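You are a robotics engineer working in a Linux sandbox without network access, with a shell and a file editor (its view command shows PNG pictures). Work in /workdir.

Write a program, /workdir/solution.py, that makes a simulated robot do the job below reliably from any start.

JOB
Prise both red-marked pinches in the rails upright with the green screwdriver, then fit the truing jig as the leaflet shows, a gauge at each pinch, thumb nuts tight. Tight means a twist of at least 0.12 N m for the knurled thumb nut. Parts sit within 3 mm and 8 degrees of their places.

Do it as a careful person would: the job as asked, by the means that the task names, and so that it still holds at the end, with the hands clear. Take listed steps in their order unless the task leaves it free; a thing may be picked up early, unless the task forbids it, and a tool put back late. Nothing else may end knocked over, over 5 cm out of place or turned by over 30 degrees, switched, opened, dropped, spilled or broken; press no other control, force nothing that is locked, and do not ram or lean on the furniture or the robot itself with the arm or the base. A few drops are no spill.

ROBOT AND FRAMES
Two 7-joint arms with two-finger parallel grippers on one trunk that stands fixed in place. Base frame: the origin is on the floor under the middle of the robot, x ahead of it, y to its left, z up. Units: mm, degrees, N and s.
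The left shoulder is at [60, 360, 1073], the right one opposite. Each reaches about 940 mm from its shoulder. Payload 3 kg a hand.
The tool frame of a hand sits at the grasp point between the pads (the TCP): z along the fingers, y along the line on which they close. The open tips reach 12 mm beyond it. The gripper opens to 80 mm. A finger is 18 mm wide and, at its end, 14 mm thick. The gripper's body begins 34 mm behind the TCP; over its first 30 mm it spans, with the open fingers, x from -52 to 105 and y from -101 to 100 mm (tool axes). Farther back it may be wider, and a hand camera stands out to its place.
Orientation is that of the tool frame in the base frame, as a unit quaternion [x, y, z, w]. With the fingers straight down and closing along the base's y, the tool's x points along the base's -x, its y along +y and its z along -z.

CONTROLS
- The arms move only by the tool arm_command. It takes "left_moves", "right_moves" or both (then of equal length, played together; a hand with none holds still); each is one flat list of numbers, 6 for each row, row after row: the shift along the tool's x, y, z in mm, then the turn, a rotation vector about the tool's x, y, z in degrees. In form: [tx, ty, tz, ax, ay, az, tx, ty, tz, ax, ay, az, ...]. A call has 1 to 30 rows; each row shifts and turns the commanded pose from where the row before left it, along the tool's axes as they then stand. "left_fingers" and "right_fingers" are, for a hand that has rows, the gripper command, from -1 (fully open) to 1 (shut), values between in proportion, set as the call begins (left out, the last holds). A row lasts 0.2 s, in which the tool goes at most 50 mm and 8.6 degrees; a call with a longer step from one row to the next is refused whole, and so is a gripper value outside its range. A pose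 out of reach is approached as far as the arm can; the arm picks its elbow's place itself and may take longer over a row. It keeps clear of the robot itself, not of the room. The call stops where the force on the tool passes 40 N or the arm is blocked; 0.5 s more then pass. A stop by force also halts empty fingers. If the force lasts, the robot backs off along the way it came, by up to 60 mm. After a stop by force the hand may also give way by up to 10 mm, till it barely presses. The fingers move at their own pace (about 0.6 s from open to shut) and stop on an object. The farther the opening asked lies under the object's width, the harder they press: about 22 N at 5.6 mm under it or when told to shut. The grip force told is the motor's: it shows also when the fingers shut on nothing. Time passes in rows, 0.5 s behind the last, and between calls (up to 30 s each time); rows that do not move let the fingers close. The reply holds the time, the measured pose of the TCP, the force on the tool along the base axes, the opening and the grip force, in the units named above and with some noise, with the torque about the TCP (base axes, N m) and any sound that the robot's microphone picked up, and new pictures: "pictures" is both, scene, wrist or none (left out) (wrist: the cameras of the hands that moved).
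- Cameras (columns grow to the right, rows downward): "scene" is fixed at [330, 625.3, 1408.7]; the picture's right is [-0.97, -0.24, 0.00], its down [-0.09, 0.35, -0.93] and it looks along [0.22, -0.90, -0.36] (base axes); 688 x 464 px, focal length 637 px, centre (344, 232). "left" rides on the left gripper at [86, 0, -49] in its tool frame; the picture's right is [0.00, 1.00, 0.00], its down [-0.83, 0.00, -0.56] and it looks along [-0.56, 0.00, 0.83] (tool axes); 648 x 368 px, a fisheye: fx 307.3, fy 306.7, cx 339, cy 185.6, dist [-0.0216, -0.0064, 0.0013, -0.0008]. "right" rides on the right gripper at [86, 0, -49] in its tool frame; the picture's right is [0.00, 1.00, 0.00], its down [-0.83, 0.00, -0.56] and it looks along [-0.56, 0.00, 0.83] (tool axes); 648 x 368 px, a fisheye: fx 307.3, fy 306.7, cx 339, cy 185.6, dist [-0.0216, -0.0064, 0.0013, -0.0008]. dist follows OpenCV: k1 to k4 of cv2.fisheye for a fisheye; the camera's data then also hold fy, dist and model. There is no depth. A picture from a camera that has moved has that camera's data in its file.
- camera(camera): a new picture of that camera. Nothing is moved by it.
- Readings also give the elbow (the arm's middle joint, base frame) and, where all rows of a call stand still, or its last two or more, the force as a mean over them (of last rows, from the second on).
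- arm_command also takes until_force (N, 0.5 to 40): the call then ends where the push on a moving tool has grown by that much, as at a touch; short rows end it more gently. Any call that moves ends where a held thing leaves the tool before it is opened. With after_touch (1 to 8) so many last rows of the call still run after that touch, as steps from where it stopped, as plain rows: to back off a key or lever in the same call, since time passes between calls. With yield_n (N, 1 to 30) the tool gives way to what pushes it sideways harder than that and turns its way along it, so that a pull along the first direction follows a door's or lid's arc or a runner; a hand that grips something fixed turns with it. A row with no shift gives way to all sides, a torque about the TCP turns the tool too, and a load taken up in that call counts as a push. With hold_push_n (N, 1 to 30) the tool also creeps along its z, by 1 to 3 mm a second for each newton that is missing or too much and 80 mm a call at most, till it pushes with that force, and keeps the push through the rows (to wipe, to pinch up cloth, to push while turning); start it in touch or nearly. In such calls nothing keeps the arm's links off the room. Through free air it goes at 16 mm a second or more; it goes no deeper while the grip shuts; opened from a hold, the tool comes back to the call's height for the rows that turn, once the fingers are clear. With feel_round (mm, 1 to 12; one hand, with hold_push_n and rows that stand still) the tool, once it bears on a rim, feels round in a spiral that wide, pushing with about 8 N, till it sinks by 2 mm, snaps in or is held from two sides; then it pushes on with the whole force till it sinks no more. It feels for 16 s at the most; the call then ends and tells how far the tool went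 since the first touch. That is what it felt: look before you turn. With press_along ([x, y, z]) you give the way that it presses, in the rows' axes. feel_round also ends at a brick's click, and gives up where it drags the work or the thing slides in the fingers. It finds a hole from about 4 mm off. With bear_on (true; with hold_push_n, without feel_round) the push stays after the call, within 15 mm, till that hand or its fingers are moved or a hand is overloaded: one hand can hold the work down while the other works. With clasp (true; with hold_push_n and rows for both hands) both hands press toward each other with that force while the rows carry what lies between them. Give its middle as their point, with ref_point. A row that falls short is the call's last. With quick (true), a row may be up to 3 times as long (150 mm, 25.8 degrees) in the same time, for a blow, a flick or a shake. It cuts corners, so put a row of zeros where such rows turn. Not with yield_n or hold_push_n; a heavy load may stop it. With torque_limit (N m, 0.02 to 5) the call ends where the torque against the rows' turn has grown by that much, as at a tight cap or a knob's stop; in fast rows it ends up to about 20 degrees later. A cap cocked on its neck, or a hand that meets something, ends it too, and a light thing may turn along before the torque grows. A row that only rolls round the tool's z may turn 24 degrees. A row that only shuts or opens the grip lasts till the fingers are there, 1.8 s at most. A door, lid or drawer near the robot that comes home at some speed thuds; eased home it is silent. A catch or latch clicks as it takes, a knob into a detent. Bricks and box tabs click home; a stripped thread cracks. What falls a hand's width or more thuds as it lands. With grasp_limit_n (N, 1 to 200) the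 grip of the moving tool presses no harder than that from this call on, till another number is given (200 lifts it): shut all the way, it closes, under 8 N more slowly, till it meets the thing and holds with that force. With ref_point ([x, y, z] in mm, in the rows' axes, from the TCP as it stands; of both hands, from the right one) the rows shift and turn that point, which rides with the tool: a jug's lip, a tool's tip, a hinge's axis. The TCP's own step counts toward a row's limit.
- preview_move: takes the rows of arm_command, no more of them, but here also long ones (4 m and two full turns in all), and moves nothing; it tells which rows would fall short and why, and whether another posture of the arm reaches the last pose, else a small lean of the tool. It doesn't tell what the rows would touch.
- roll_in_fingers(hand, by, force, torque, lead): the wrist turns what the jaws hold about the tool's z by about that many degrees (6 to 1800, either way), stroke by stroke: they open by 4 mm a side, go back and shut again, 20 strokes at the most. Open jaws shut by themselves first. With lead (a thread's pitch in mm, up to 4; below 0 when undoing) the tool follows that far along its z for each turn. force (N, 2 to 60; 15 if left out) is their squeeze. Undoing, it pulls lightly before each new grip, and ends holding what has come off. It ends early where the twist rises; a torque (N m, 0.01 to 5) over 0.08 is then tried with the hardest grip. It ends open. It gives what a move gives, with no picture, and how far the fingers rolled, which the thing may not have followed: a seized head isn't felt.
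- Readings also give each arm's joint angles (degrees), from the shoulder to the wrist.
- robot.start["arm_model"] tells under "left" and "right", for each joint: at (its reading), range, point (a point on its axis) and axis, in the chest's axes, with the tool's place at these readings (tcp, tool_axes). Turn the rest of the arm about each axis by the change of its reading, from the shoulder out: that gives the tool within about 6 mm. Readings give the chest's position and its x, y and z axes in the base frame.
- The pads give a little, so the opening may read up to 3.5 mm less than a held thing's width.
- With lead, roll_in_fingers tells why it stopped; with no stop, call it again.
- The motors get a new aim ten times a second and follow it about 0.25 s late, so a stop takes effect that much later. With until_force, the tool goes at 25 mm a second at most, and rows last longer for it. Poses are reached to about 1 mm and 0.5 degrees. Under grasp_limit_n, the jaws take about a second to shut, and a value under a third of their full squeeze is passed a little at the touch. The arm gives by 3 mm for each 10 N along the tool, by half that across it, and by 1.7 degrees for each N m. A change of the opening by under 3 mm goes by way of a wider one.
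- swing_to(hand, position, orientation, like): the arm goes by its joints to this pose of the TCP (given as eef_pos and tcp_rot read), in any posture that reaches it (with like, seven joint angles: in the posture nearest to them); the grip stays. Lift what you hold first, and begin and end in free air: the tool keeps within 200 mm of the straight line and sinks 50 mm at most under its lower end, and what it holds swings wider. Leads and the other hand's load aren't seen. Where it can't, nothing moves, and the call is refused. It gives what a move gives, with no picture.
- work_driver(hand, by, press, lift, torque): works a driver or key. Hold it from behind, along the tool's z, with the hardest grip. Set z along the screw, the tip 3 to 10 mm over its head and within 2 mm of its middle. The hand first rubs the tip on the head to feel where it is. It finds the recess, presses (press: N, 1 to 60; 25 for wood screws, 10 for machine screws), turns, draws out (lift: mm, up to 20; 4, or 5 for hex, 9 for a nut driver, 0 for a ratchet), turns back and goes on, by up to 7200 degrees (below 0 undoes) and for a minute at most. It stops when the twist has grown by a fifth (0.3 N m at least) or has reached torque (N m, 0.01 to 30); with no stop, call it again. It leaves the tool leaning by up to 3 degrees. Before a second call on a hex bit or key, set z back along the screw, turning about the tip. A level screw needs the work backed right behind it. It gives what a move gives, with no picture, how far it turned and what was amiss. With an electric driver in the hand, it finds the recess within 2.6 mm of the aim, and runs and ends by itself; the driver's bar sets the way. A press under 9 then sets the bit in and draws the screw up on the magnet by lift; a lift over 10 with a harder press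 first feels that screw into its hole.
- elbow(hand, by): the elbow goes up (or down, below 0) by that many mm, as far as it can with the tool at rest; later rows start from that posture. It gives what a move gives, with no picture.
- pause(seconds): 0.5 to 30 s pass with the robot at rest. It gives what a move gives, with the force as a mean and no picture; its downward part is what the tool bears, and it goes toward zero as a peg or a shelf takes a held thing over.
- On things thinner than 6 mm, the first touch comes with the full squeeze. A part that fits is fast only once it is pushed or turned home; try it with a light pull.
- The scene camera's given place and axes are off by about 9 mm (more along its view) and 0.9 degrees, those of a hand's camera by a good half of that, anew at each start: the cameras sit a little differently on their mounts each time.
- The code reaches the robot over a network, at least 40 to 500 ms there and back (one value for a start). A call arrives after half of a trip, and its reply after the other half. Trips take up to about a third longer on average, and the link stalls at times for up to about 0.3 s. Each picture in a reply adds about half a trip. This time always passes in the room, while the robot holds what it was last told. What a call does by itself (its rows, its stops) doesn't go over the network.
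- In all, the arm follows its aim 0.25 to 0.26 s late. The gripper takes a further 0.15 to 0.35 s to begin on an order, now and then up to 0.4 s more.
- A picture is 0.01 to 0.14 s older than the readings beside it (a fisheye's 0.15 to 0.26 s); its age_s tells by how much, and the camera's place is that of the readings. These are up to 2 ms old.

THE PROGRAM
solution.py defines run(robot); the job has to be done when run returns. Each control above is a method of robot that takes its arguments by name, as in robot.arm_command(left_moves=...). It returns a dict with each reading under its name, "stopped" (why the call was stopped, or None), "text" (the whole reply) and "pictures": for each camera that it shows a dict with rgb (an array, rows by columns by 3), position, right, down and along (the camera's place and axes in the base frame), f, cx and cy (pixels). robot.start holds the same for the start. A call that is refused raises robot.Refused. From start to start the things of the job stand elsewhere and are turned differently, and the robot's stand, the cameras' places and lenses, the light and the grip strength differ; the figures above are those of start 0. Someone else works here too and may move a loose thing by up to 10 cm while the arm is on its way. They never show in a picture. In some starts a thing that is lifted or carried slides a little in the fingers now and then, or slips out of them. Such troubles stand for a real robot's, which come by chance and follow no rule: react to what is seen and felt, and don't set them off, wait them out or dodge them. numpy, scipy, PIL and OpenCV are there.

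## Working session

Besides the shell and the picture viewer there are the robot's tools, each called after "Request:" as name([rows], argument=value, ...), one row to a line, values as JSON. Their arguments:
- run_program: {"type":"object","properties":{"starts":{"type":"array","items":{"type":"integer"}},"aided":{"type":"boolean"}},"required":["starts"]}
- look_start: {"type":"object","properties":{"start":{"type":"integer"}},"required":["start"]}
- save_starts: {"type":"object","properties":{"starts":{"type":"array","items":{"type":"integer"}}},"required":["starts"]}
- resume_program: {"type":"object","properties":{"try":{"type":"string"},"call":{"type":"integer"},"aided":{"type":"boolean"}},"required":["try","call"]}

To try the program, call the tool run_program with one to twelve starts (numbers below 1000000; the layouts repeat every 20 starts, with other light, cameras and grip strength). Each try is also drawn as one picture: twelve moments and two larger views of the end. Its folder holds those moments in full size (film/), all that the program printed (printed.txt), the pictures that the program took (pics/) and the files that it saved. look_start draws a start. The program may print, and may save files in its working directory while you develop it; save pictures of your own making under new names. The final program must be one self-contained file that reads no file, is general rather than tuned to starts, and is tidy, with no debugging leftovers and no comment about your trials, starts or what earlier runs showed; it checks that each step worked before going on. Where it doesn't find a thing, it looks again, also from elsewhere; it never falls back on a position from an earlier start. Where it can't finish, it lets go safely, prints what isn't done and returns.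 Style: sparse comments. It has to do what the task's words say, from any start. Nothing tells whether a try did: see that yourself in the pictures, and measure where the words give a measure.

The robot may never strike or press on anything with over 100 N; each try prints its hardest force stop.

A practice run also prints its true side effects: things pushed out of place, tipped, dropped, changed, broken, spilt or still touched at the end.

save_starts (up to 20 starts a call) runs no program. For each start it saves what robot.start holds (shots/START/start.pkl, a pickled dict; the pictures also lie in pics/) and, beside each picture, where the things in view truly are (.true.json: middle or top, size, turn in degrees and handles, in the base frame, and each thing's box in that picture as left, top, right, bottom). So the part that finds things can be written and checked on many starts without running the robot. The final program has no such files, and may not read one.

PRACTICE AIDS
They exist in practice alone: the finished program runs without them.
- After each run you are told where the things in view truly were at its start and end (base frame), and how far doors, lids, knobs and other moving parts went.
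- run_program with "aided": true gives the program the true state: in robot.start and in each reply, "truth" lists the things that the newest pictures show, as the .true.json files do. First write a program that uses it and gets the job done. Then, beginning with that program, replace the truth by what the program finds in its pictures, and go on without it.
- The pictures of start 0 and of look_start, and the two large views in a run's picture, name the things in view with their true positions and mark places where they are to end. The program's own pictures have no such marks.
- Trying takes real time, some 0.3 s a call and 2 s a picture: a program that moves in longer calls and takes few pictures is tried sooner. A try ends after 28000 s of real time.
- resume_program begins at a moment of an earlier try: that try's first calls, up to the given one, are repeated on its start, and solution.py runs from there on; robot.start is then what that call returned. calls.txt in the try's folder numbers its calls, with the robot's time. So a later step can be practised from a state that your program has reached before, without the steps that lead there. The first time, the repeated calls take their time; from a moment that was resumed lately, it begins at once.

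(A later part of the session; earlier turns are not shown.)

View /workdir/v/a.png

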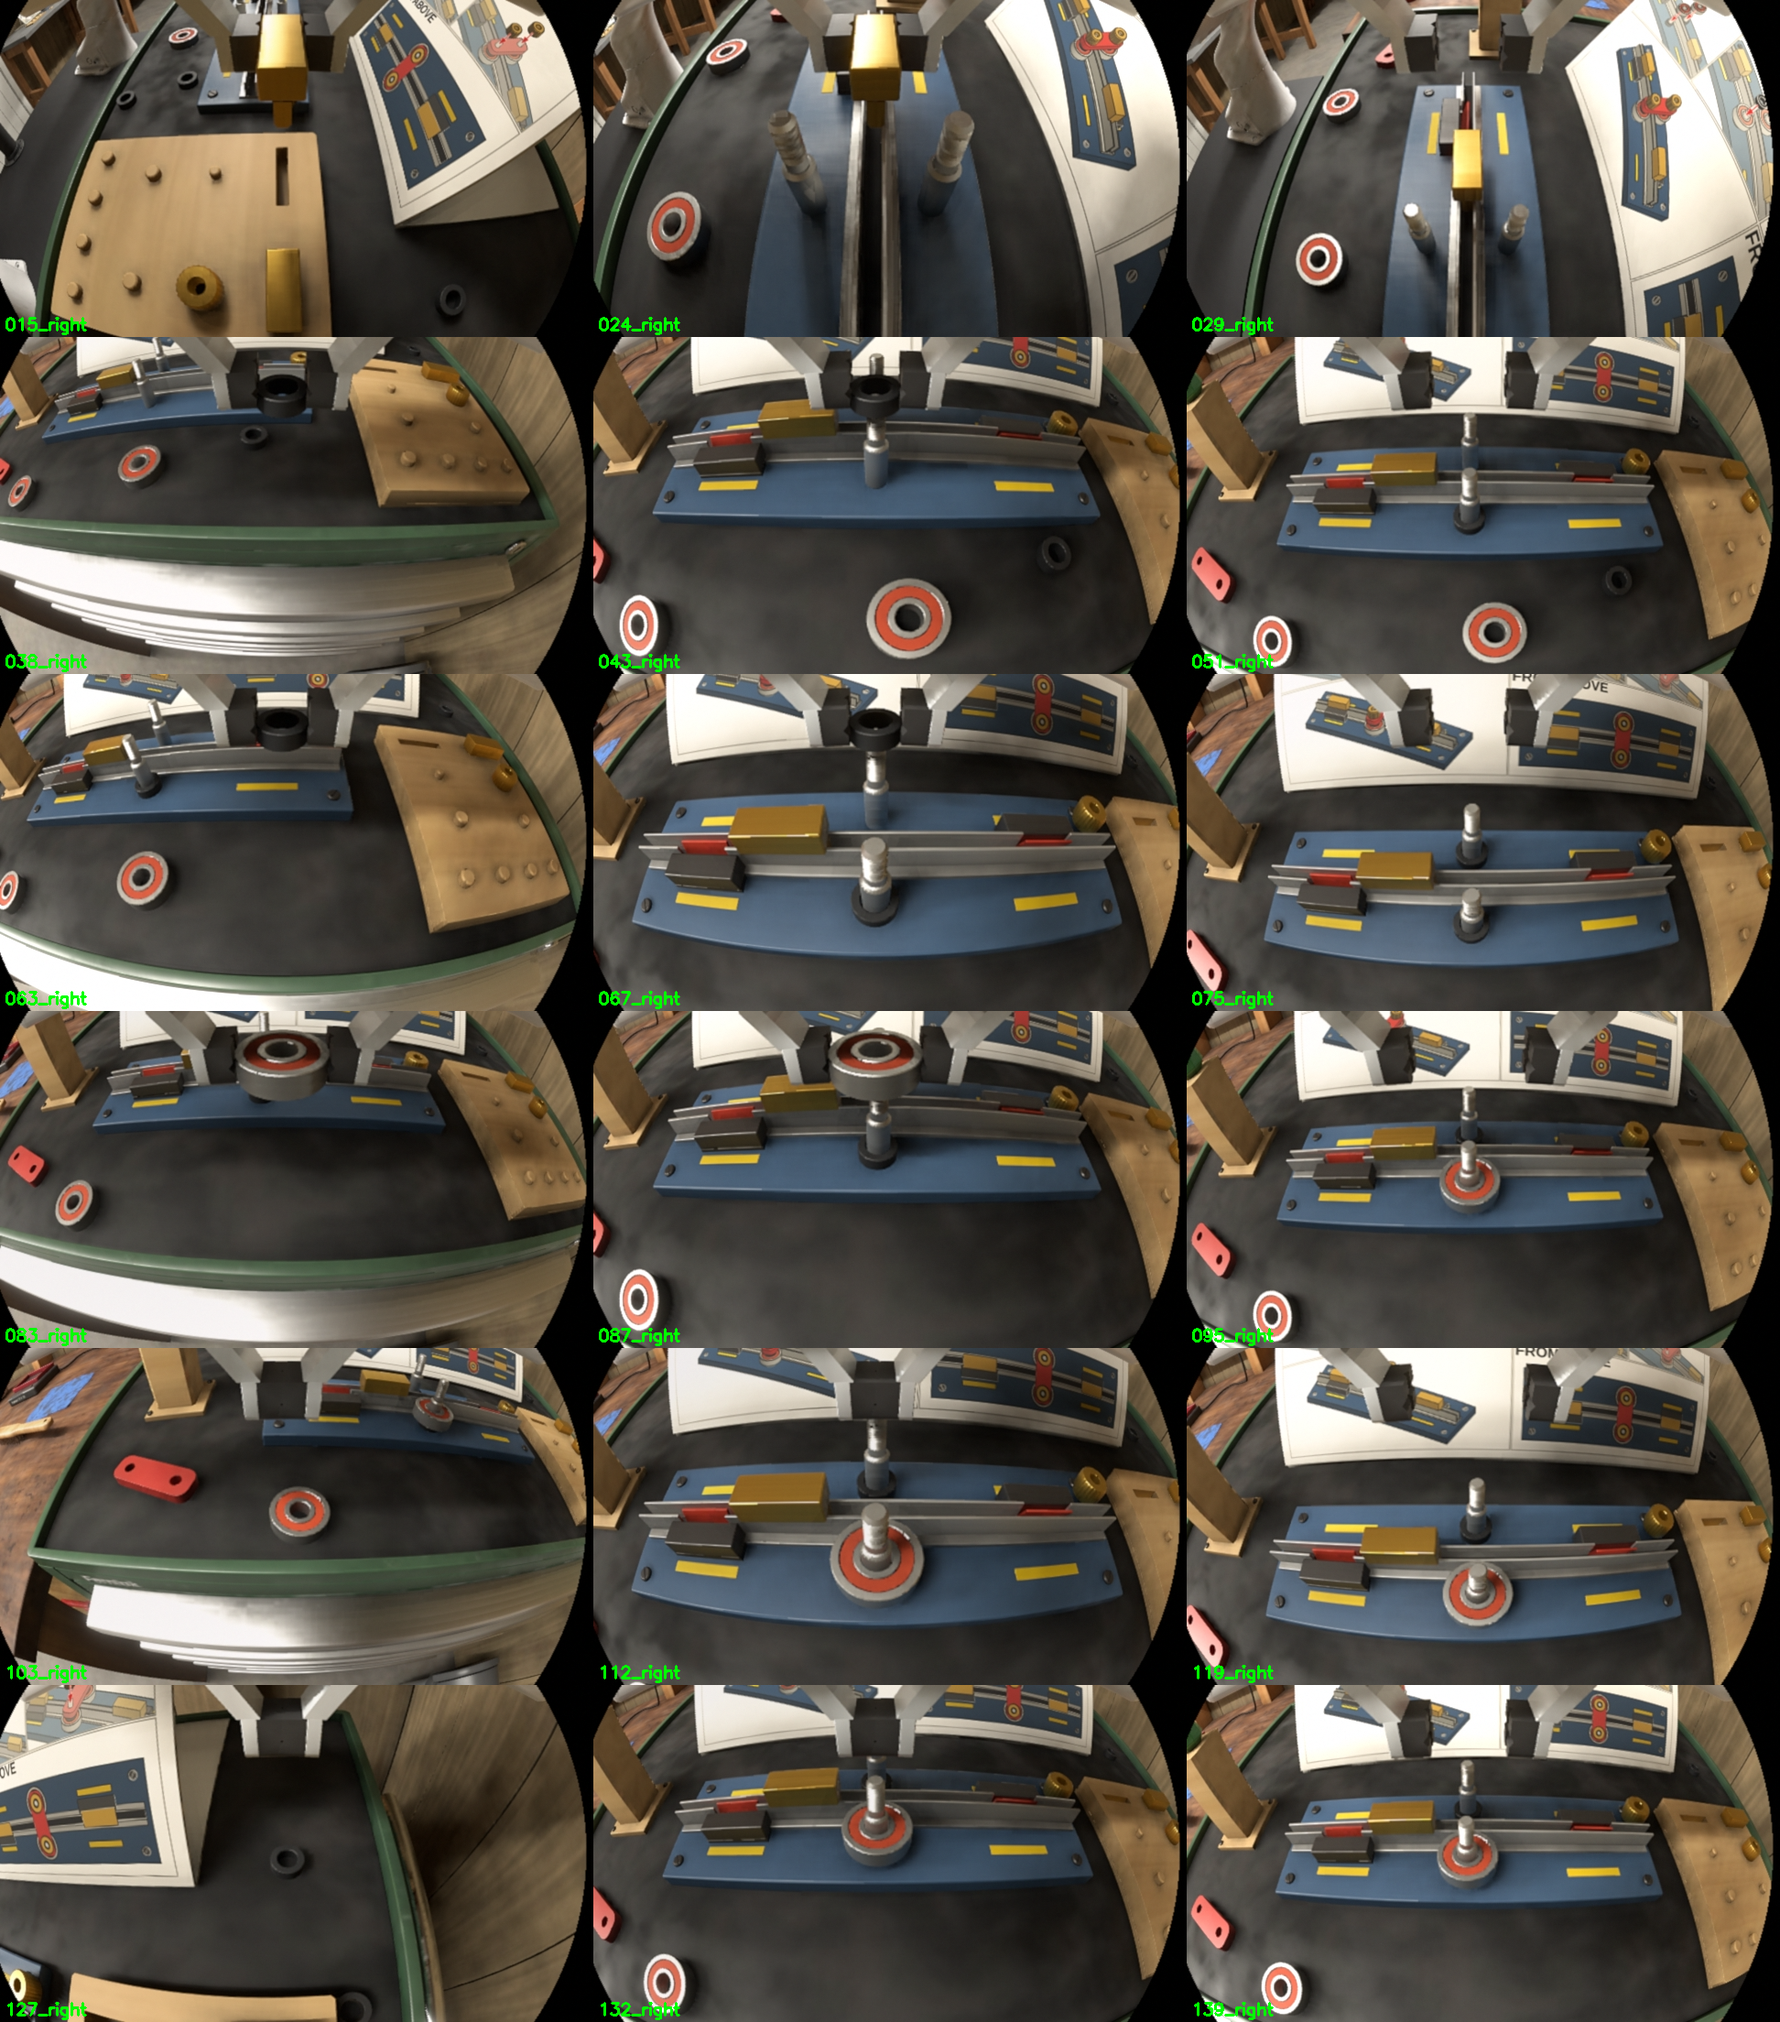

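```bash
cd /workdir; ls; ls dev runs; cat dev/lib0.py; cat dev/vis.py; cat dev/sheet.py
```

```text
dev
pics
runs
shots
solution.py
start0
truth_tab.py
v
dev:
cal0.py
cal1.py
cal_s0_left.pkl
geo.py
ik.py
lib0.py
sheet.py
vis.py

runs:
002_start1
003_start0
004_start0
005_start0
006_start0
007_start0
008_start0
009_start2
010_start4
import numpy as np, cv2, pickle, math
np.set_printoptions(suppress=True,linewidth=200)
from scipy.spatial.transform import Rotation as Rot
DOWN=np.array([[-1.,0,0],[0,1,0],[0,0,-1]])
def rx(a): return Rot.from_euler('x',a,degrees=True).as_matrix()
def ry(a): return Rot.from_euler('y',a,degrees=True).as_matrix()
def rz(a): return Rot.from_euler('z',a,degrees=True).as_matrix()
CAM=np.array([86.,0,-49]); ALONG=np.array([-.5629,0,.8266])
class B:
    verbose=False
    def __init__(s,robot):
        s.r=robot; s.last=robot.start; s.n=0
    def pose(s,h):
        return np.array(s.last[h+'_eef_pos'],float),Rot.from_quat(s.last[h+'_tcp_rot']).as_matrix()
    def rows(s,p0,R0,p,R,step=45,turn=8):
        rv=Rot.from_matrix(R0.T@R).as_rotvec()
        n=max(1,int(math.ceil(max(np.linalg.norm(p-p0)/step,np.degrees(np.linalg.norm(rv))/turn))))
        out=[];Ri=R0
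        for i in range(n):
            out.append(list(Ri.T@(p-p0)/n)+list(np.degrees(rv)/n)); Ri=Ri@Rot.from_rotvec(rv/n).as_matrix()
        return out
    def go(s,h,p,R=None,step=45,turn=8,fingers=None,still=0,**kw):
        p0,R0=s.pose(h); p=np.array(p,float)
        if R is None:R=R0
        rows=s.rows(p0,R0,p,R,step,turn)+[[0]*6]*still
        if fingers is not None: kw[h+'_fingers']=fingers
        for i in range(0,len(rows),30):
            s.last=s.r.arm_command(**{h+'_moves':[float(x) for r in rows[i:i+30] for x in r]},**kw)
            if s.last['stopped']: print('STOPPED',s.last['stopped']);break
        q,Q=s.pose(h)
        if s.verbose: print(h,'go',p.round(1),'err',(q-p).round(1),'rot err',np.degrees(Rot.from_matrix(R.T@Q).as_rotvec()).round(1),'F',s.last[h+'_contact_force'],'T',s.last[h+'_wrist_torque'],'open',s.last[h+'_opening'],'t',s.last['time_s'])
        return s.last
    def look(s,h,target,R,dist,name=None):
        p=np.array(target)-R@ALONG*dist-R@CAM
        s.go(h,p,R,still=4)
        return s.snap(h,name)
    def snap(s,h,name=None):
        r=s.r.camera(camera=h)
        return r
    def fine(s,h,p,R=None,tol=.4,n=6):
        for i in range(n):
            s.go(h,p,R,still=2)
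            if np.linalg.norm((s.pose(h)[0]-p)[:2])<tol: break
        print('fine',i+1,(s.pose(h)[0]-p).round(1))
    def grip(s,h,w,n=5,**kw):
        s.last=s.r.arm_command(**{h+'_moves':[0]*6*n,h+'_fingers':1-w/40},**kw)
        print('grip',w,s.last[h+'_opening'],s.last[h+'_finger_force'],s.last[h+'_contact_force'],s.last[h+'_wrist_torque'])
    def path(s,h,poses,still=3,quiet=False,**kw):
        p0,R0=s.pose(h); rows=[]
        for p,R in poses:
            rows+=s.rows(p0,R0,np.array(p,float),R); p0,R0=np.array(p,float),R
        return s.raw(h,rows+[[0]*6]*still,**kw)
    def raw(s,h,rows,tag='',**kw):
        s.last=s.r.arm_command(**{h+'_moves':[float(x) for r in rows for x in r]},**kw)
        s.show(h,tag); return s.last
    def show(s,h,tag=''):
        q,Q=s.pose(h); L=s.last
        extra=[l for l in L['text'].split('\n') if not l.startswith(('left_','right_','chest','time_s','left joints','right joints'))]
        extra=[e.replace("the force on the tool changed by as much as was asked; the commanded pose now lies on the row's line, as far along as the tool got",'touch') for e in extra]
        print(tag,q,'tilt',np.degrees(Q[:2,2]).round(1),'F',L[h+'_contact_force'],'T',L[h+'_wrist_torque'],'o',L[h+'_opening'],extra)
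    def rel(s,h,d,n=1,still=3,rot=None,about=None,**kw):
        p,R=s.pose(h); d=np.array(d,float); rows=[]
        if rot is None: return s.raw(h,[list(R.T@d/n)+[0,0,0]]*n+[[0]*6]*still,**kw)
        P=[]
        for i in range(1,n+1):
            Q=Rot.from_rotvec(np.radians(rot)*i/n).as_matrix(); P.append((about+Q@(p-about)+d*i/n,Q@R))
        return s.path(h,P,still,**kw)
    def truth(s,h,*names):
        r=s.r.camera(camera=h)
        for t in r.get('truth',[]):
            if any(n in t['name'] for n in names): print('   TRUE',t['name'],t['centre'],t.get('yaw'),t.get('tilt'),t.get('now'))
        return r
import numpy as np, cv2, json
def load(path):
    path=path.replace('.png','')
    c=json.load(open(path+'.json')); c['rgb']=cv2.imread(path+'.png')[:,:,::-1].copy()
    return c
def project(c,P):
    P=np.asarray(P,float); d=P-np.asarray(c['position'])
    x,y,z=d@np.asarray(c['right']),d@np.asarray(c['down']),d@np.asarray(c['along'])
    if 'dist' not in c: return np.stack([c['cx']+c['f']*x/z,c['cy']+c['f']*y/z],-1)
    r=np.hypot(x,y)+1e-9; t=np.arctan2(r,z); k=c['dist']
    td=t*(1+k[0]*t**2+k[1]*t**4+k[2]*t**6+k[3]*t**8)
    return np.stack([c['cx']+c['f']*td*x/r,c['cy']+c['fy']*td*y/r],-1)
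def rect(c,o,u,v,w,h,s):
    U,V=np.meshgrid((np.arange(int(w*s))-w*s/2+.5)/s,(np.arange(int(h*s))-h*s/2+.5)/s)
    P=np.asarray(o,float)+U[...,None]*np.asarray(u)+V[...,None]*np.asarray(v)
    p=project(c,P).astype(np.float32)
    return cv2.remap(c['rgb'],p[...,0],p[...,1],cv2.INTER_CUBIC)
def save(n,im): cv2.imwrite('/workdir/v/'+n+'.png',np.ascontiguousarray(im[:,:,::-1]))
import sys,glob; sys.path.insert(0,'/workdir/dev')
from vis import *
d=sorted(glob.glob('/workdir/runs/*'))[-1] if sys.argv[1]=='last' else glob.glob('/workdir/runs/'+sys.argv[1]+'*')[0]
fs=sorted(f for f in glob.glob(d+'/pics/*.png') if '000_' not in f and 'scene' not in f)
a,b=int(sys.argv[2]),int(sys.argv[3]); cols=int(sys.argv[4]) if len(sys.argv)>4 else 3
print(len(fs))
ims=[]
for f in fs[a:b]:
    im=np.rot90(load(f)['rgb'],2).copy(); cv2.putText(im,f.split('/')[-1][:-4],(5,360),0,.6,(0,255,0),2); ims.append(im)
while len(ims)%cols: ims.append(ims[0]*0)
im=np.vstack([np.hstack(ims[i:i+cols]) for i in range(0,len(ims),cols)])
save('a',im)
```

```bash
cd /workdir; cat dev/cal0.py; cat dev/cal1.py; cat dev/ik.py; cat truth_tab.py; cat solution.py | tail -n 90
```

```text
import sys; sys.path.insert(0,'/workdir/dev')
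from vis import *
from scipy.optimize import least_squares
from scipy.spatial.transform import Rotation as Rot
from scipy.ndimage import map_coordinates
def corr(c,e):
    A=np.array([c['right'],c['down'],c['along']]).T
    U,_,Vt=np.linalg.svd(A);A=U@Vt
    B=A@Rot.from_rotvec(np.radians(e[3:6])).as_matrix()
    d=dict(c); d['position']=np.array(c['position'])+A@e[:3]; d['right'],d['down'],d['along']=B.T
    if len(e)>6:
        d['f']=c['f']*(1+e[6]/100); d['fy']=c['fy']*(1+e[6]/100); d['cx']=c['cx']+e[7]; d['cy']=c['cy']+e[8]
    return d
if __name__=='__main__':
    d='/workdir/runs/004_start0/pics/'
    V=[load(d+n+'_left') for n in '004 038 042 045 049 052 056 060 063 067 070'.split()]
    save('a',np.vstack([np.hstack([rect(c,[590,0,972],[0,-1,0],[-1,0,0],300,130,3) for c in V[i:i+2]]) for i in range(0,10,2)]))
import sys; sys.path.insert(0,'/workdir/dev')
from cal0 import *
import pickle
def yellow(c):
    f=c['rgb'].astype(np.float32); return (f[...,0]+f[...,1])/2-f[...,2]
def stripe_pts(g):
    P=[];N=[]
    for sx in(-1,1):
        for sy in(-1,1):
            for t in np.linspace(-17,17,9):
                for s in(-1,1): P.append([sx*g[0]+s*g[2],sy*g[1]+t,0]);N.append([s,0,0])
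            for t in np.linspace(-1.5,1.5,3):
                for s in(-1,1): P.append([sx*g[0]+t,sy*g[1]+s*g[3],0]);N.append([0,s,0])
    return np.array(P,float),np.array(N,float)
def world(q,P): return P@Rot.from_euler('z',q[3],degrees=True).as_matrix().T+q[:3]
def fit(V,q0,free_int=False,free_g=True):
    Y=[yellow(c) for c in V]
    obs=[]
    for i,c in enumerate(V):
        r=rect(c,q0[:3],[1,0,0],[0,1,0],110,260,2).astype(np.float32); y=((r[...,0]+r[...,1])/2-r[...,2]>50)&(r[...,1]>.7*r[...,0])
        n,l,st,ce=cv2.connectedComponentsWithStats(y.astype(np.uint8))
        for k in range(1,n):
            if 74<st[k,3]<88 and 700<st[k,4]<1200:
                p=(ce[k]+.5)/2-[55,130]
                obs.append((i,np.array([np.sign(p[0])*25,np.sign(p[1])*85,0]),project(c,q0[:3]+[p[0],p[1],0])))
    def r0(x): return np.concatenate([project(corr(V[i],x[:6]),world(x[6:],P))-u for i,P,u in obs]+[x[:6]*.01])
    s=least_squares(r0,np.r_[np.zeros(6),q0],loss='soft_l1'); print(len(obs),s.x.round(2),np.std(s.fun))
    x=np.r_[s.x[:6],0,0,0,s.x[6:],25,85,3,20]
    for it in range(3):
        P,N=stripe_pts(x[13:]); obs=[]
        for c,y in zip(V,Y):
            cc=corr(c,x[:9]); W=world(x[9:13],P); p=project(cc,W); T=np.cross(N,[0,0,1]); t=project(cc,W+T*.1)-p
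            n=np.stack([t[:,1],-t[:,0]],1); n/=np.linalg.norm(n,axis=1)[:,None]; n*=np.sign(((project(cc,W+N*.1)-p)*n).sum(1))[:,None]
            o=np.linspace(-3.5,3.5,29); S=p[:,None]+o[:,None]*n[:,None]
            v=map_coordinates(y,[S[...,1],S[...,0]],order=1,cval=np.nan)
            hi,lo=v[:,:3].mean(1),v[:,-3:].mean(1); ok=(hi>40)&(lo<-3)
            u=((v-lo[:,None])/(hi-lo+1e-6)[:,None]).mean(1)*7.25-3.625
            ok&=np.abs(u)<2
            obs.append((ok,p+n*np.nan_to_num(u)[:,None],n))
        def r1(x):
            P,N=stripe_pts(x[13:]); W=world(x[9:13],P)
            return np.concatenate([((project(corr(c,x[:9]),W)-u)*n).sum(1)[ok] for c,(ok,u,n) in zip(V,obs)]+[x[6:9]*(0.01 if free_int else 1e3),(x[13:15]-[25,85])*(0 if free_g else 1e3)])
        s=least_squares(r1,x,loss='soft_l1',f_scale=.3); x=s.x; print(x.round(2),np.std(s.fun).round(3),len(s.fun))
    k=0
    for ok,u,n in obs:
        print(ok.sum(),np.sqrt(np.mean(s.fun[k:k+ok.sum()]**2)).round(2),end='; ');k+=ok.sum()
    print()
    return x
if __name__=='__main__':
    np.set_printoptions(suppress=True,linewidth=200)
    d='/workdir/runs/004_start0/pics/'
    V=[load(d+n+'_left') for n in '004 038 042 045 049 052 056 060 063 067 070'.split()]
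    fit(V,np.array([590,0,972,0.]),True)
    x=fit(V,np.array([590,0,972,0.]))
    pickle.dump(x,open('/workdir/dev/cal_s0_left.pkl','wb'))
import sys; sys.path.insert(0,'/workdir/dev')
from lib0 import *
from scipy.optimize import least_squares
M=pickle.load(open('/workdir/shots/0/start.pkl','rb'))['arm_model']
def fk(h,q):
    m=M[h]; R=np.eye(3); t=np.zeros(3)
    for a,p,d in zip(m['axis'],m['point'],np.radians(q-np.array(m['at']))):
        Q=Rot.from_rotvec(np.array(a)*d).as_matrix(); p=np.array(p)
        t=R@(p-Q@p)+t; R=R@Q
    return R@m['tcp']+t+[0,0,1073], R@np.array(m['tool_axes']).T
def ik(h,p,R,q0=None):
    m=M[h]; lo,hi=np.array(m['range']).T; lo=lo+3; hi=hi-3; lo[3]=25
    q0=np.array(m['at']) if q0 is None else q0
    def r(q):
        a,A=fk(h,q); return np.r_[a-p,np.degrees(Rot.from_matrix(R.T@A).as_rotvec())*5,(q-q0)*.003]
    s=least_squares(r,q0,bounds=(lo,hi)); return s.x,np.linalg.norm(s.fun[:6])
if __name__=='__main__':
    print(ik('left',np.array([617,-85,1160.]),ry(10)@rz(-90)@DOWN))
    for phi in (0,20,30,40,50):
        for x0,y0 in ((590,0),(590,-100),(440,0)):
            out=[]
            for y,lean in ((85,-23),(-85,23)):
                R=ry(lean)@rz(-90)@ry(-phi)@DOWN; p=np.array([x0,y0+y,973])+ry(lean)@[0,0,170]
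                q,e=ik('left',p,R); out.append((q.round(0),round(e,1)))
            q,e=ik('left',np.array([x0+30,y0+225,1260]),ry(-phi)@DOWN)
            print(phi,x0,y0,*out,round(e,1))
import json,pickle,glob
for s in range(20):
    th={}
    for c in ('scene','left','right'):
        for t in json.load(open(f'shots/{s}/pics/000_{c}.true.json'))['things']:
            th[(t['name'],tuple(t['centre']))]=t
    d=pickle.load(open(f'shots/{s}/start.pkl','rb'))
    print('---',s,d['left_eef_pos'],d['right_eef_pos'],d['chest position'],d['pictures']['scene']['position'])
    for k,t in sorted(th.items()):
        print('  ',t['name'][:14].ljust(14),[int(x) for x in t['centre']],t.get('yaw',''),t.get('tilt',''),t.get('pivot',''),t.get('axis',''),t.get('now',''))
    def go(s,h,p,R=None,step=45,turn=8,fingers=None,still=0,**kw):
        p0,R0=s.pose(h); p=np.array(p,float)
        if R is None:R=R0
        rows=s.rows(p0,R0,p,R,step,turn)+[[0]*6]*still
        if fingers is not None: kw[h+'_fingers']=fingers
        for i in range(0,len(rows),30):
            s.last=s.r.arm_command(**{h+'_moves':[float(x) for r in rows[i:i+30] for x in r]},**kw)
            if s.last['stopped']: print('STOPPED',s.last['stopped']);break
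        q,Q=s.pose(h)
        if s.verbose: print(h,'go',p.round(1),'err',(q-p).round(1),'rot err',np.degrees(Rot.from_matrix(R.T@Q).as_rotvec()).round(1),'F',s.last[h+'_contact_force'],'T',s.last[h+'_wrist_torque'],'open',s.last[h+'_opening'],'t',s.last['time_s'])
        return s.last
    def look(s,h,target,R,dist,name=None):
        p=np.array(target)-R@ALONG*dist-R@CAM
        s.go(h,p,R,still=4)
        return s.snap(h,name)
    def snap(s,h,name=None):
        r=s.r.camera(camera=h)
        return r
    def fine(s,h,p,R=None,tol=.4,n=6):
        for i in range(n):
            s.go(h,p,R,still=2)
            if np.linalg.norm((s.pose(h)[0]-p)[:2])<tol: break
        print('fine',i+1,(s.pose(h)[0]-p).round(1))
    def grip(s,h,w,n=5,**kw):
        s.last=s.r.arm_command(**{h+'_moves':[0]*6*n,h+'_fingers':1-w/40},**kw)
        print('grip',w,s.last[h+'_opening'],s.last[h+'_finger_force'],s.last[h+'_contact_force'],s.last[h+'_wrist_torque'])
    def path(s,h,poses,still=3,quiet=False,**kw):
        p0,R0=s.pose(h); rows=[]
        for p,R in poses:
            rows+=s.rows(p0,R0,np.array(p,float),R); p0,R0=np.array(p,float),R
        return s.raw(h,rows+[[0]*6]*still,**kw)
    def raw(s,h,rows,tag='',**kw):
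        s.last=s.r.arm_command(**{h+'_moves':[float(x) for r in rows for x in r]},**kw)
        s.show(h,tag); return s.last
    def show(s,h,tag=''):
        q,Q=s.pose(h); L=s.last
        extra=[l for l in L['text'].split('\n') if not l.startswith(('left_','right_','chest','time_s','left joints','right joints'))]
        extra=[e.replace("the force on the tool changed by as much as was asked; the commanded pose now lies on the row's line, as far along as the tool got",'touch') for e in extra]
        print(tag,q,'tilt',np.degrees(Q[:2,2]).round(1),'F',L[h+'_contact_force'],'T',L[h+'_wrist_torque'],'o',L[h+'_opening'],extra)
    def rel(s,h,d,n=1,still=3,rot=None,about=None,**kw):
        p,R=s.pose(h); d=np.array(d,float); rows=[]
        if rot is None: return s.raw(h,[list(R.T@d/n)+[0,0,0]]*n+[[0]*6]*still,**kw)
        P=[]
        for i in range(1,n+1):
            Q=Rot.from_rotvec(np.radians(rot)*i/n).as_matrix(); P.append((about+Q@(p-about)+d*i/n,Q@R))
        return s.path(h,P,still,**kw)
    def truth(s,h,*names):
        r=s.r.camera(camera=h)
        for t in r.get('truth',[]):
            if any(n in t['name'] for n in names): print('   TRUE',t['name'],t['centre'],t.get('yaw'),t.get('tilt'),t.get('now'))
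        return r
def run(robot):
    b=B(robot)
    h='right'
    x0,y0=540,0
    b.go('left',[380,420,1300])
    def pick(x,y,z,yaw,w):
        R=rz(yaw)@DOWN
        b.go(h,[x,y,1060],R,still=1,fingers=1-(w+8)/40)
        b.fine(h,[x,y,z+15],R,tol=.7)
        b.go(h,[x,y,z],R,still=2); b.show(h,'at')
        b.grip(h,0); p=b.pose(h)[0]; b.show(h,'gripped')
        b.rel(h,[0,0,80],3)
        b.snap(h)
        return p[2]
    def put(x,y,ztop,zend,w,name,yaw=0,off=(0,0),opening=8):
        R=rz(yaw)@DOWN
        b.go(h,[x,y,1075],R,still=1)
        b.fine(h,[x+off[0],y+off[1],ztop+3],R,tol=.5)
        b.snap(h)
        b.rel(h,[0,0,zend-ztop-5],25,until_force=4,tag='down')
        if b.pose(h)[0][2]>zend+2:
            b.raw(h,[[0]*6]*10,hold_push_n=8,feel_round=3,tag='feel')
            b.rel(h,[0,0,zend-b.pose(h)[0][2]-2],20,until_force=4,tag='down')
        print('   expected',zend)
        if name=='nut':
            for i in range(4):
                b.last=robot.roll_in_fingers(hand=h,by=1800,lead=1.25,torque=0.2); b.show(h,'roll')
                b.truth(h,name)
                if 'twist' in b.last['text'] : break
        b.grip(h,w+opening)
        b.rel(h,[0,0,1075-b.pose(h)[0][2]],4)
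        b.truth(h,name)
    z=pick(564,-209,992,90,16); put(x0,y0+42,z-966+990,z-966+977,16,'gauge',yaw=90)
    z=pick(415,-117,973,0,20); put(x0-23,y0,z-960+1019,z-960+972,20,'spacer')
    z=pick(475,-96,973,0,20); put(x0+23,y0,z-960+1019,z-960+972,20,'spacer',off=(1.5,0))
    z=pick(448,-14,973,0,35); put(x0-23,y0,z-960+1019,z-960+980,35,'roller',off=(0,1.5))
    z=pick(426,125,973,0,35); put(x0+23,y0,z-960+1019,z-960+980,35,'roller')
    z=pick(667,-292,973,0,20); put(x0-23,y0,z-960+1019,z-960+991,20,'spacer',off=(3,0))
    z=pick(600,-322,1020,0,20)
```

```bash
cd /workdir; python truth_tab.py | grep -v -e screwdr -e 'pinch' | cut -c1-110 | head -n 150
```

```text
--- 0 [476.5, 90.7, 1287.3] [417.8, -375.3, 1301.4] [0.1, -0.1, 1073.1] [ 330.   625.3 1408.7]
   ball roller    [552, -149, 973] -148.0 29   
   ball roller    [564, -50, 979] -6.0 5   
   green flat scr [620, 225, 1070] 47.0 90   
   groove gauge   [630, -273, 979] -90.0 0   
   groove gauge   [630, -203, 979] -90.0 0   
   jig leaflet    [785, -20, 1093] -90.0 0   
   jig parts boar [568, -238, 972] -90.0 0   
   knurled thumb  [470, -235, 971] -50.0 90   
   knurled thumb  [547, -338, 967] -14.0 0   
   roller bridge  [500, 1, 964] 147.0 0   
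   spacer         [492, -183, 983] 177.0 0   
   spacer         [507, -335, 964] -8.0 0   
   spacer         [622, -327, 964] -18.0 0   
   spacer         [624, -61, 976] -53.0 0   
--- 1 [469.7, 122.0, 1307.5] [505.7, -462.6, 1318.7] [-0.2, -0.2, 1073.1] [  68.4  572.6 1376.6]
   ball roller    [402, -287, 980] -96.0 18   
   ball roller    [587, -334, 970] 27.0 17   
   green flat scr [570, 225, 1070] 47.0 90   
   groove gauge   [564, -209, 979] -89.0 0   
   groove gauge   [565, -279, 979] -89.0 0   
   jig leaflet    [734, -9, 1093] -91.0 0   
   jig parts boar [503, -245, 972] -89.0 0   
   knurled thumb  [525, -280, 986] -89.0 0   
   knurled thumb  [548, -155, 971] -171.0 90   
   roller bridge  [441, 111, 964] 169.0 0   
   spacer         [429, -335, 964] 109.0 180   
   spacer         [447, -7, 964] -162.0 0   
   spacer         [459, -58, 964] -67.0 180   
   spacer         [461, -124, 964] 109.0 0   
--- 2 [483.7, 34.6, 1330.0] [431.3, -377.8, 1325.9] [-0.0, 0.1, 1073.0] [ 295.6  546.4 1462. ]
   ball roller    [502, -66, 965] 26.0 0   
   ball roller    [621, -30, 977] -61.0 0   
   green flat scr [620, 125, 1070] 47.0 90   
   groove gauge   [617, -326, 979] -89.0 0   
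   groove gauge   [690, -422, 973] -43.0 0   
   jig leaflet    [784, -132, 1093] -91.0 0   
   jig parts boar [556, -362, 972] -89.0 0   
   knurled thumb  [562, -357, 986] 34.0 0   
   knurled thumb  [578, -397, 986] -89.0 0   
   roller bridge  [507, 29, 964] -121.0 0   
   spacer         [461, -226, 964] -110.0 0   
   spacer         [509, -164, 964] 108.0 0   
   spacer         [598, -439, 964] -25.0 0   
   spacer         [654, -128, 964] 114.0 0   
--- 3 [557.7, 146.1, 1255.9] [549.5, -324.4, 1292.6] [0.2, 0.1, 1073.1] [  52.3  754.5 1327.7]
   ball roller    [375, 103, 965] 26.0 0   
   ball roller    [467, 39, 979] -94.0 5   
   bottom left sm [921, 135, 1240]    [-1.0, 0.0, 0.0] 0.0
   green flat scr [470, 225, 1070] 47.0 90   
   groove gauge   [463, -324, 973] -14.0 0   
   groove gauge   [480, -203, 979] -90.0 0   
   jig leaflet    [635, -20, 1093] -90.0 0   
   jig parts boar [418, -238, 972] -90.0 0   
   knurled thumb  [376, -144, 967] 117.0 0   
   knurled thumb  [403, -319, 967] -151.0 0   
   roller bridge  [405, 244, 964] 5.0 0   
   spacer         [315, 142, 964] 31.0 0   
   spacer         [323, -314, 964] 146.0 0   
   spacer         [339, 23, 964] -169.0 0   
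   spacer         [514, -199, 964] -94.0 0   
--- 4 [471.0, 117.1, 1276.9] [492.2, -281.7, 1306.6] [0.1, -0.0, 1072.9] [ 175.7  705.5 1393.4]
   ball roller    [426, 125, 965] -116.0 0   
   ball roller    [448, -14, 965] 51.0 0   
   green flat scr [570, 225, 1070] 47.0 90   
   groove gauge   [564, -209, 979] -89.0 0   
   groove gauge   [565, -279, 979] -89.0 0   
   jig leaflet    [732, -29, 1093] -91.0 0   
   jig parts boar [503, -245, 972] -89.0 0   
   knurled thumb  [525, -280, 986] -89.0 0   
   knurled thumb  [566, -135, 979] -166.0 0   
   roller bridge  [463, 219, 964] 161.0 0   
   spacer         [415, -117, 964] 116.0 0   
   spacer         [475, -96, 964] -53.0 0   
   spacer         [580, -322, 964] 76.0 180   
   spacer         [667, -292, 964] -103.0 0   
--- 5 [519.2, 86.0, 1305.1] [449.2, -380.1, 1308.4] [-0.2, -0.0, 1073.0] [ 133.1  653.3 1448.6]
   ball roller    [455, -319, 972] -164.0 26   
   ball roller    [472, -123, 965] 17.0 0   
   green flat scr [620, 225, 1070] 47.0 90   
   groove gauge   [630, -203, 979] -90.0 0   
   groove gauge   [686, -328, 973] -111.0 0   
   jig leaflet    [785, -20, 1093] -90.0 0   
   jig parts boar [568, -238, 972] -90.0 0   
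   knurled thumb  [570, -174, 986] -53.0 0   
   knurled thumb  [590, -341, 967] -52.0 0   
   roller bridge  [519, 237, 964] 100.0 0   
   spacer         [461, -183, 964] 93.0 0   
   spacer         [544, -337, 964] -18.0 0   
   spacer         [671, -85, 964] 141.0 180   
   spacer         [708, -267, 964] 18.0 0   
--- 6 [555.4, 70.4, 1268.4] [556.8, -418.1, 1240.2] [0.2, 0.1, 1072.9] [-183.9  953.8 1422.3]
   ball roller    [499, -41, 972] 117.0 23   
   ball roller    [500, -100, 972] -109.0 23   
   green flat scr [470, 225, 1070] 47.0 90   
   groove gauge   [480, -203, 979] -90.0 0   
   groove gauge   [591, -302, 973] 89.0 0   
   jig leaflet    [635, -20, 1093] -90.0 0   
   jig parts boar [418, -238, 972] -90.0 0   
   knurled thumb  [440, -203, 986] -90.0 0   
   knurled thumb  [531, -337, 967] 27.0 0   
   roller bridge  [377, 227, 964] -54.0 0   
   spacer         [348, -342, 964] 159.0 0   
   spacer         [368, 156, 964] 143.0 0   
   spacer         [380, -141, 964] 103.0 0   
   spacer         [523, -263, 964] 90.0 0   
--- 7 [567.6, 107.0, 1296.1] [567.4, -335.2, 1316.9] [-0.2, 0.0, 1073.1] [ 155.  -134.1 1972. ]
   ball roller    [419, -26, 965] -163.0 0   
   ball roller    [612, -343, 965] -3.0 0   
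   green flat scr [520, 175, 1070] 47.0 90   
   groove gauge   [515, -347, 979] -93.0 0   
   groove gauge   [562, -190, 973] 108.0 0   
   jig leaflet    [685, -70, 1093] -90.0 0   
   jig parts boar [454, -309, 972] -93.0 0   
   knurled thumb  [413, -340, 986] -46.0 0   
   knurled thumb  [431, -132, 971] -89.0 90   
   roller bridge  [416, 184, 964] 6.0 0   
   spacer         [365, -382, 964] -72.0 0   
   spacer         [378, -76, 964] 31.0 0   
   spacer         [402, -223, 964] 25.0 0   
   spacer         [512, 35, 976] -48.0 0   
--- 8 [469.3, 123.3, 1306.5] [510.4, -292.2, 1261.3] [0.2, -0.0, 1073.1] [ 190.9  769.4 1285.6]
   ball roller    [458, 41, 965] -56.0 0   
   ball roller    [603, -143, 965] 172.0 0   
   green flat scr [570, 225, 1070] 47.0 90   
   groove gauge   [580, -273, 979] -90.0 0   
   groove gauge   [616, -216, 973] 95.0 0   
   jig leaflet    [735, -20, 1093] -90.0 0   
   jig parts boar [518, -238, 972] -90.0 0   
   knurled thumb  [502, -297, 986] 176.0 0   
   knurled thumb  [521, -119, 981] 85.0 9   
   roller bridge  [424, 205, 964] -31.0 0   
   spacer         [408, -106, 964] 61.0 0   
   spacer         [509, 13, 976] -80.0 0   
   spacer         [566, -26, 976] -114.0 0   
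   spacer         [645, -280, 964] 27.0 0   
--- 9 [473.1, 107.7, 1273.3] [572.0, -353.4, 1225.5] [0.0, -0.1, 1073.1] [  22.4  545.2 1388.6]
   ball roller    [423, 52, 965] 61.0 0   
   ball roller    [430, -93, 965] -87.0 0   
   green flat scr [570, 225, 1070] 47.0 90   
   groove gauge   [580, -203, 979] -90.0 0   
   groove gauge   [735, -276, 973] -166.0 0   
   jig leaflet    [735, -20, 1093] -90.0 0   
   jig parts boar [518, -238, 972] -90.0 0   
   knurled thumb  [517, -157, 967] 31.0 0   
   knurled thumb  [554, -326, 967] 97.0 0   
   roller bridge  [459, 104, 964] 105.0 0   
   spacer         [417, -157, 964] -126.0 0   
   spacer         [510, 46, 976] 84.0 0   
   spacer         [603, -156, 964] -164.0 180   
```

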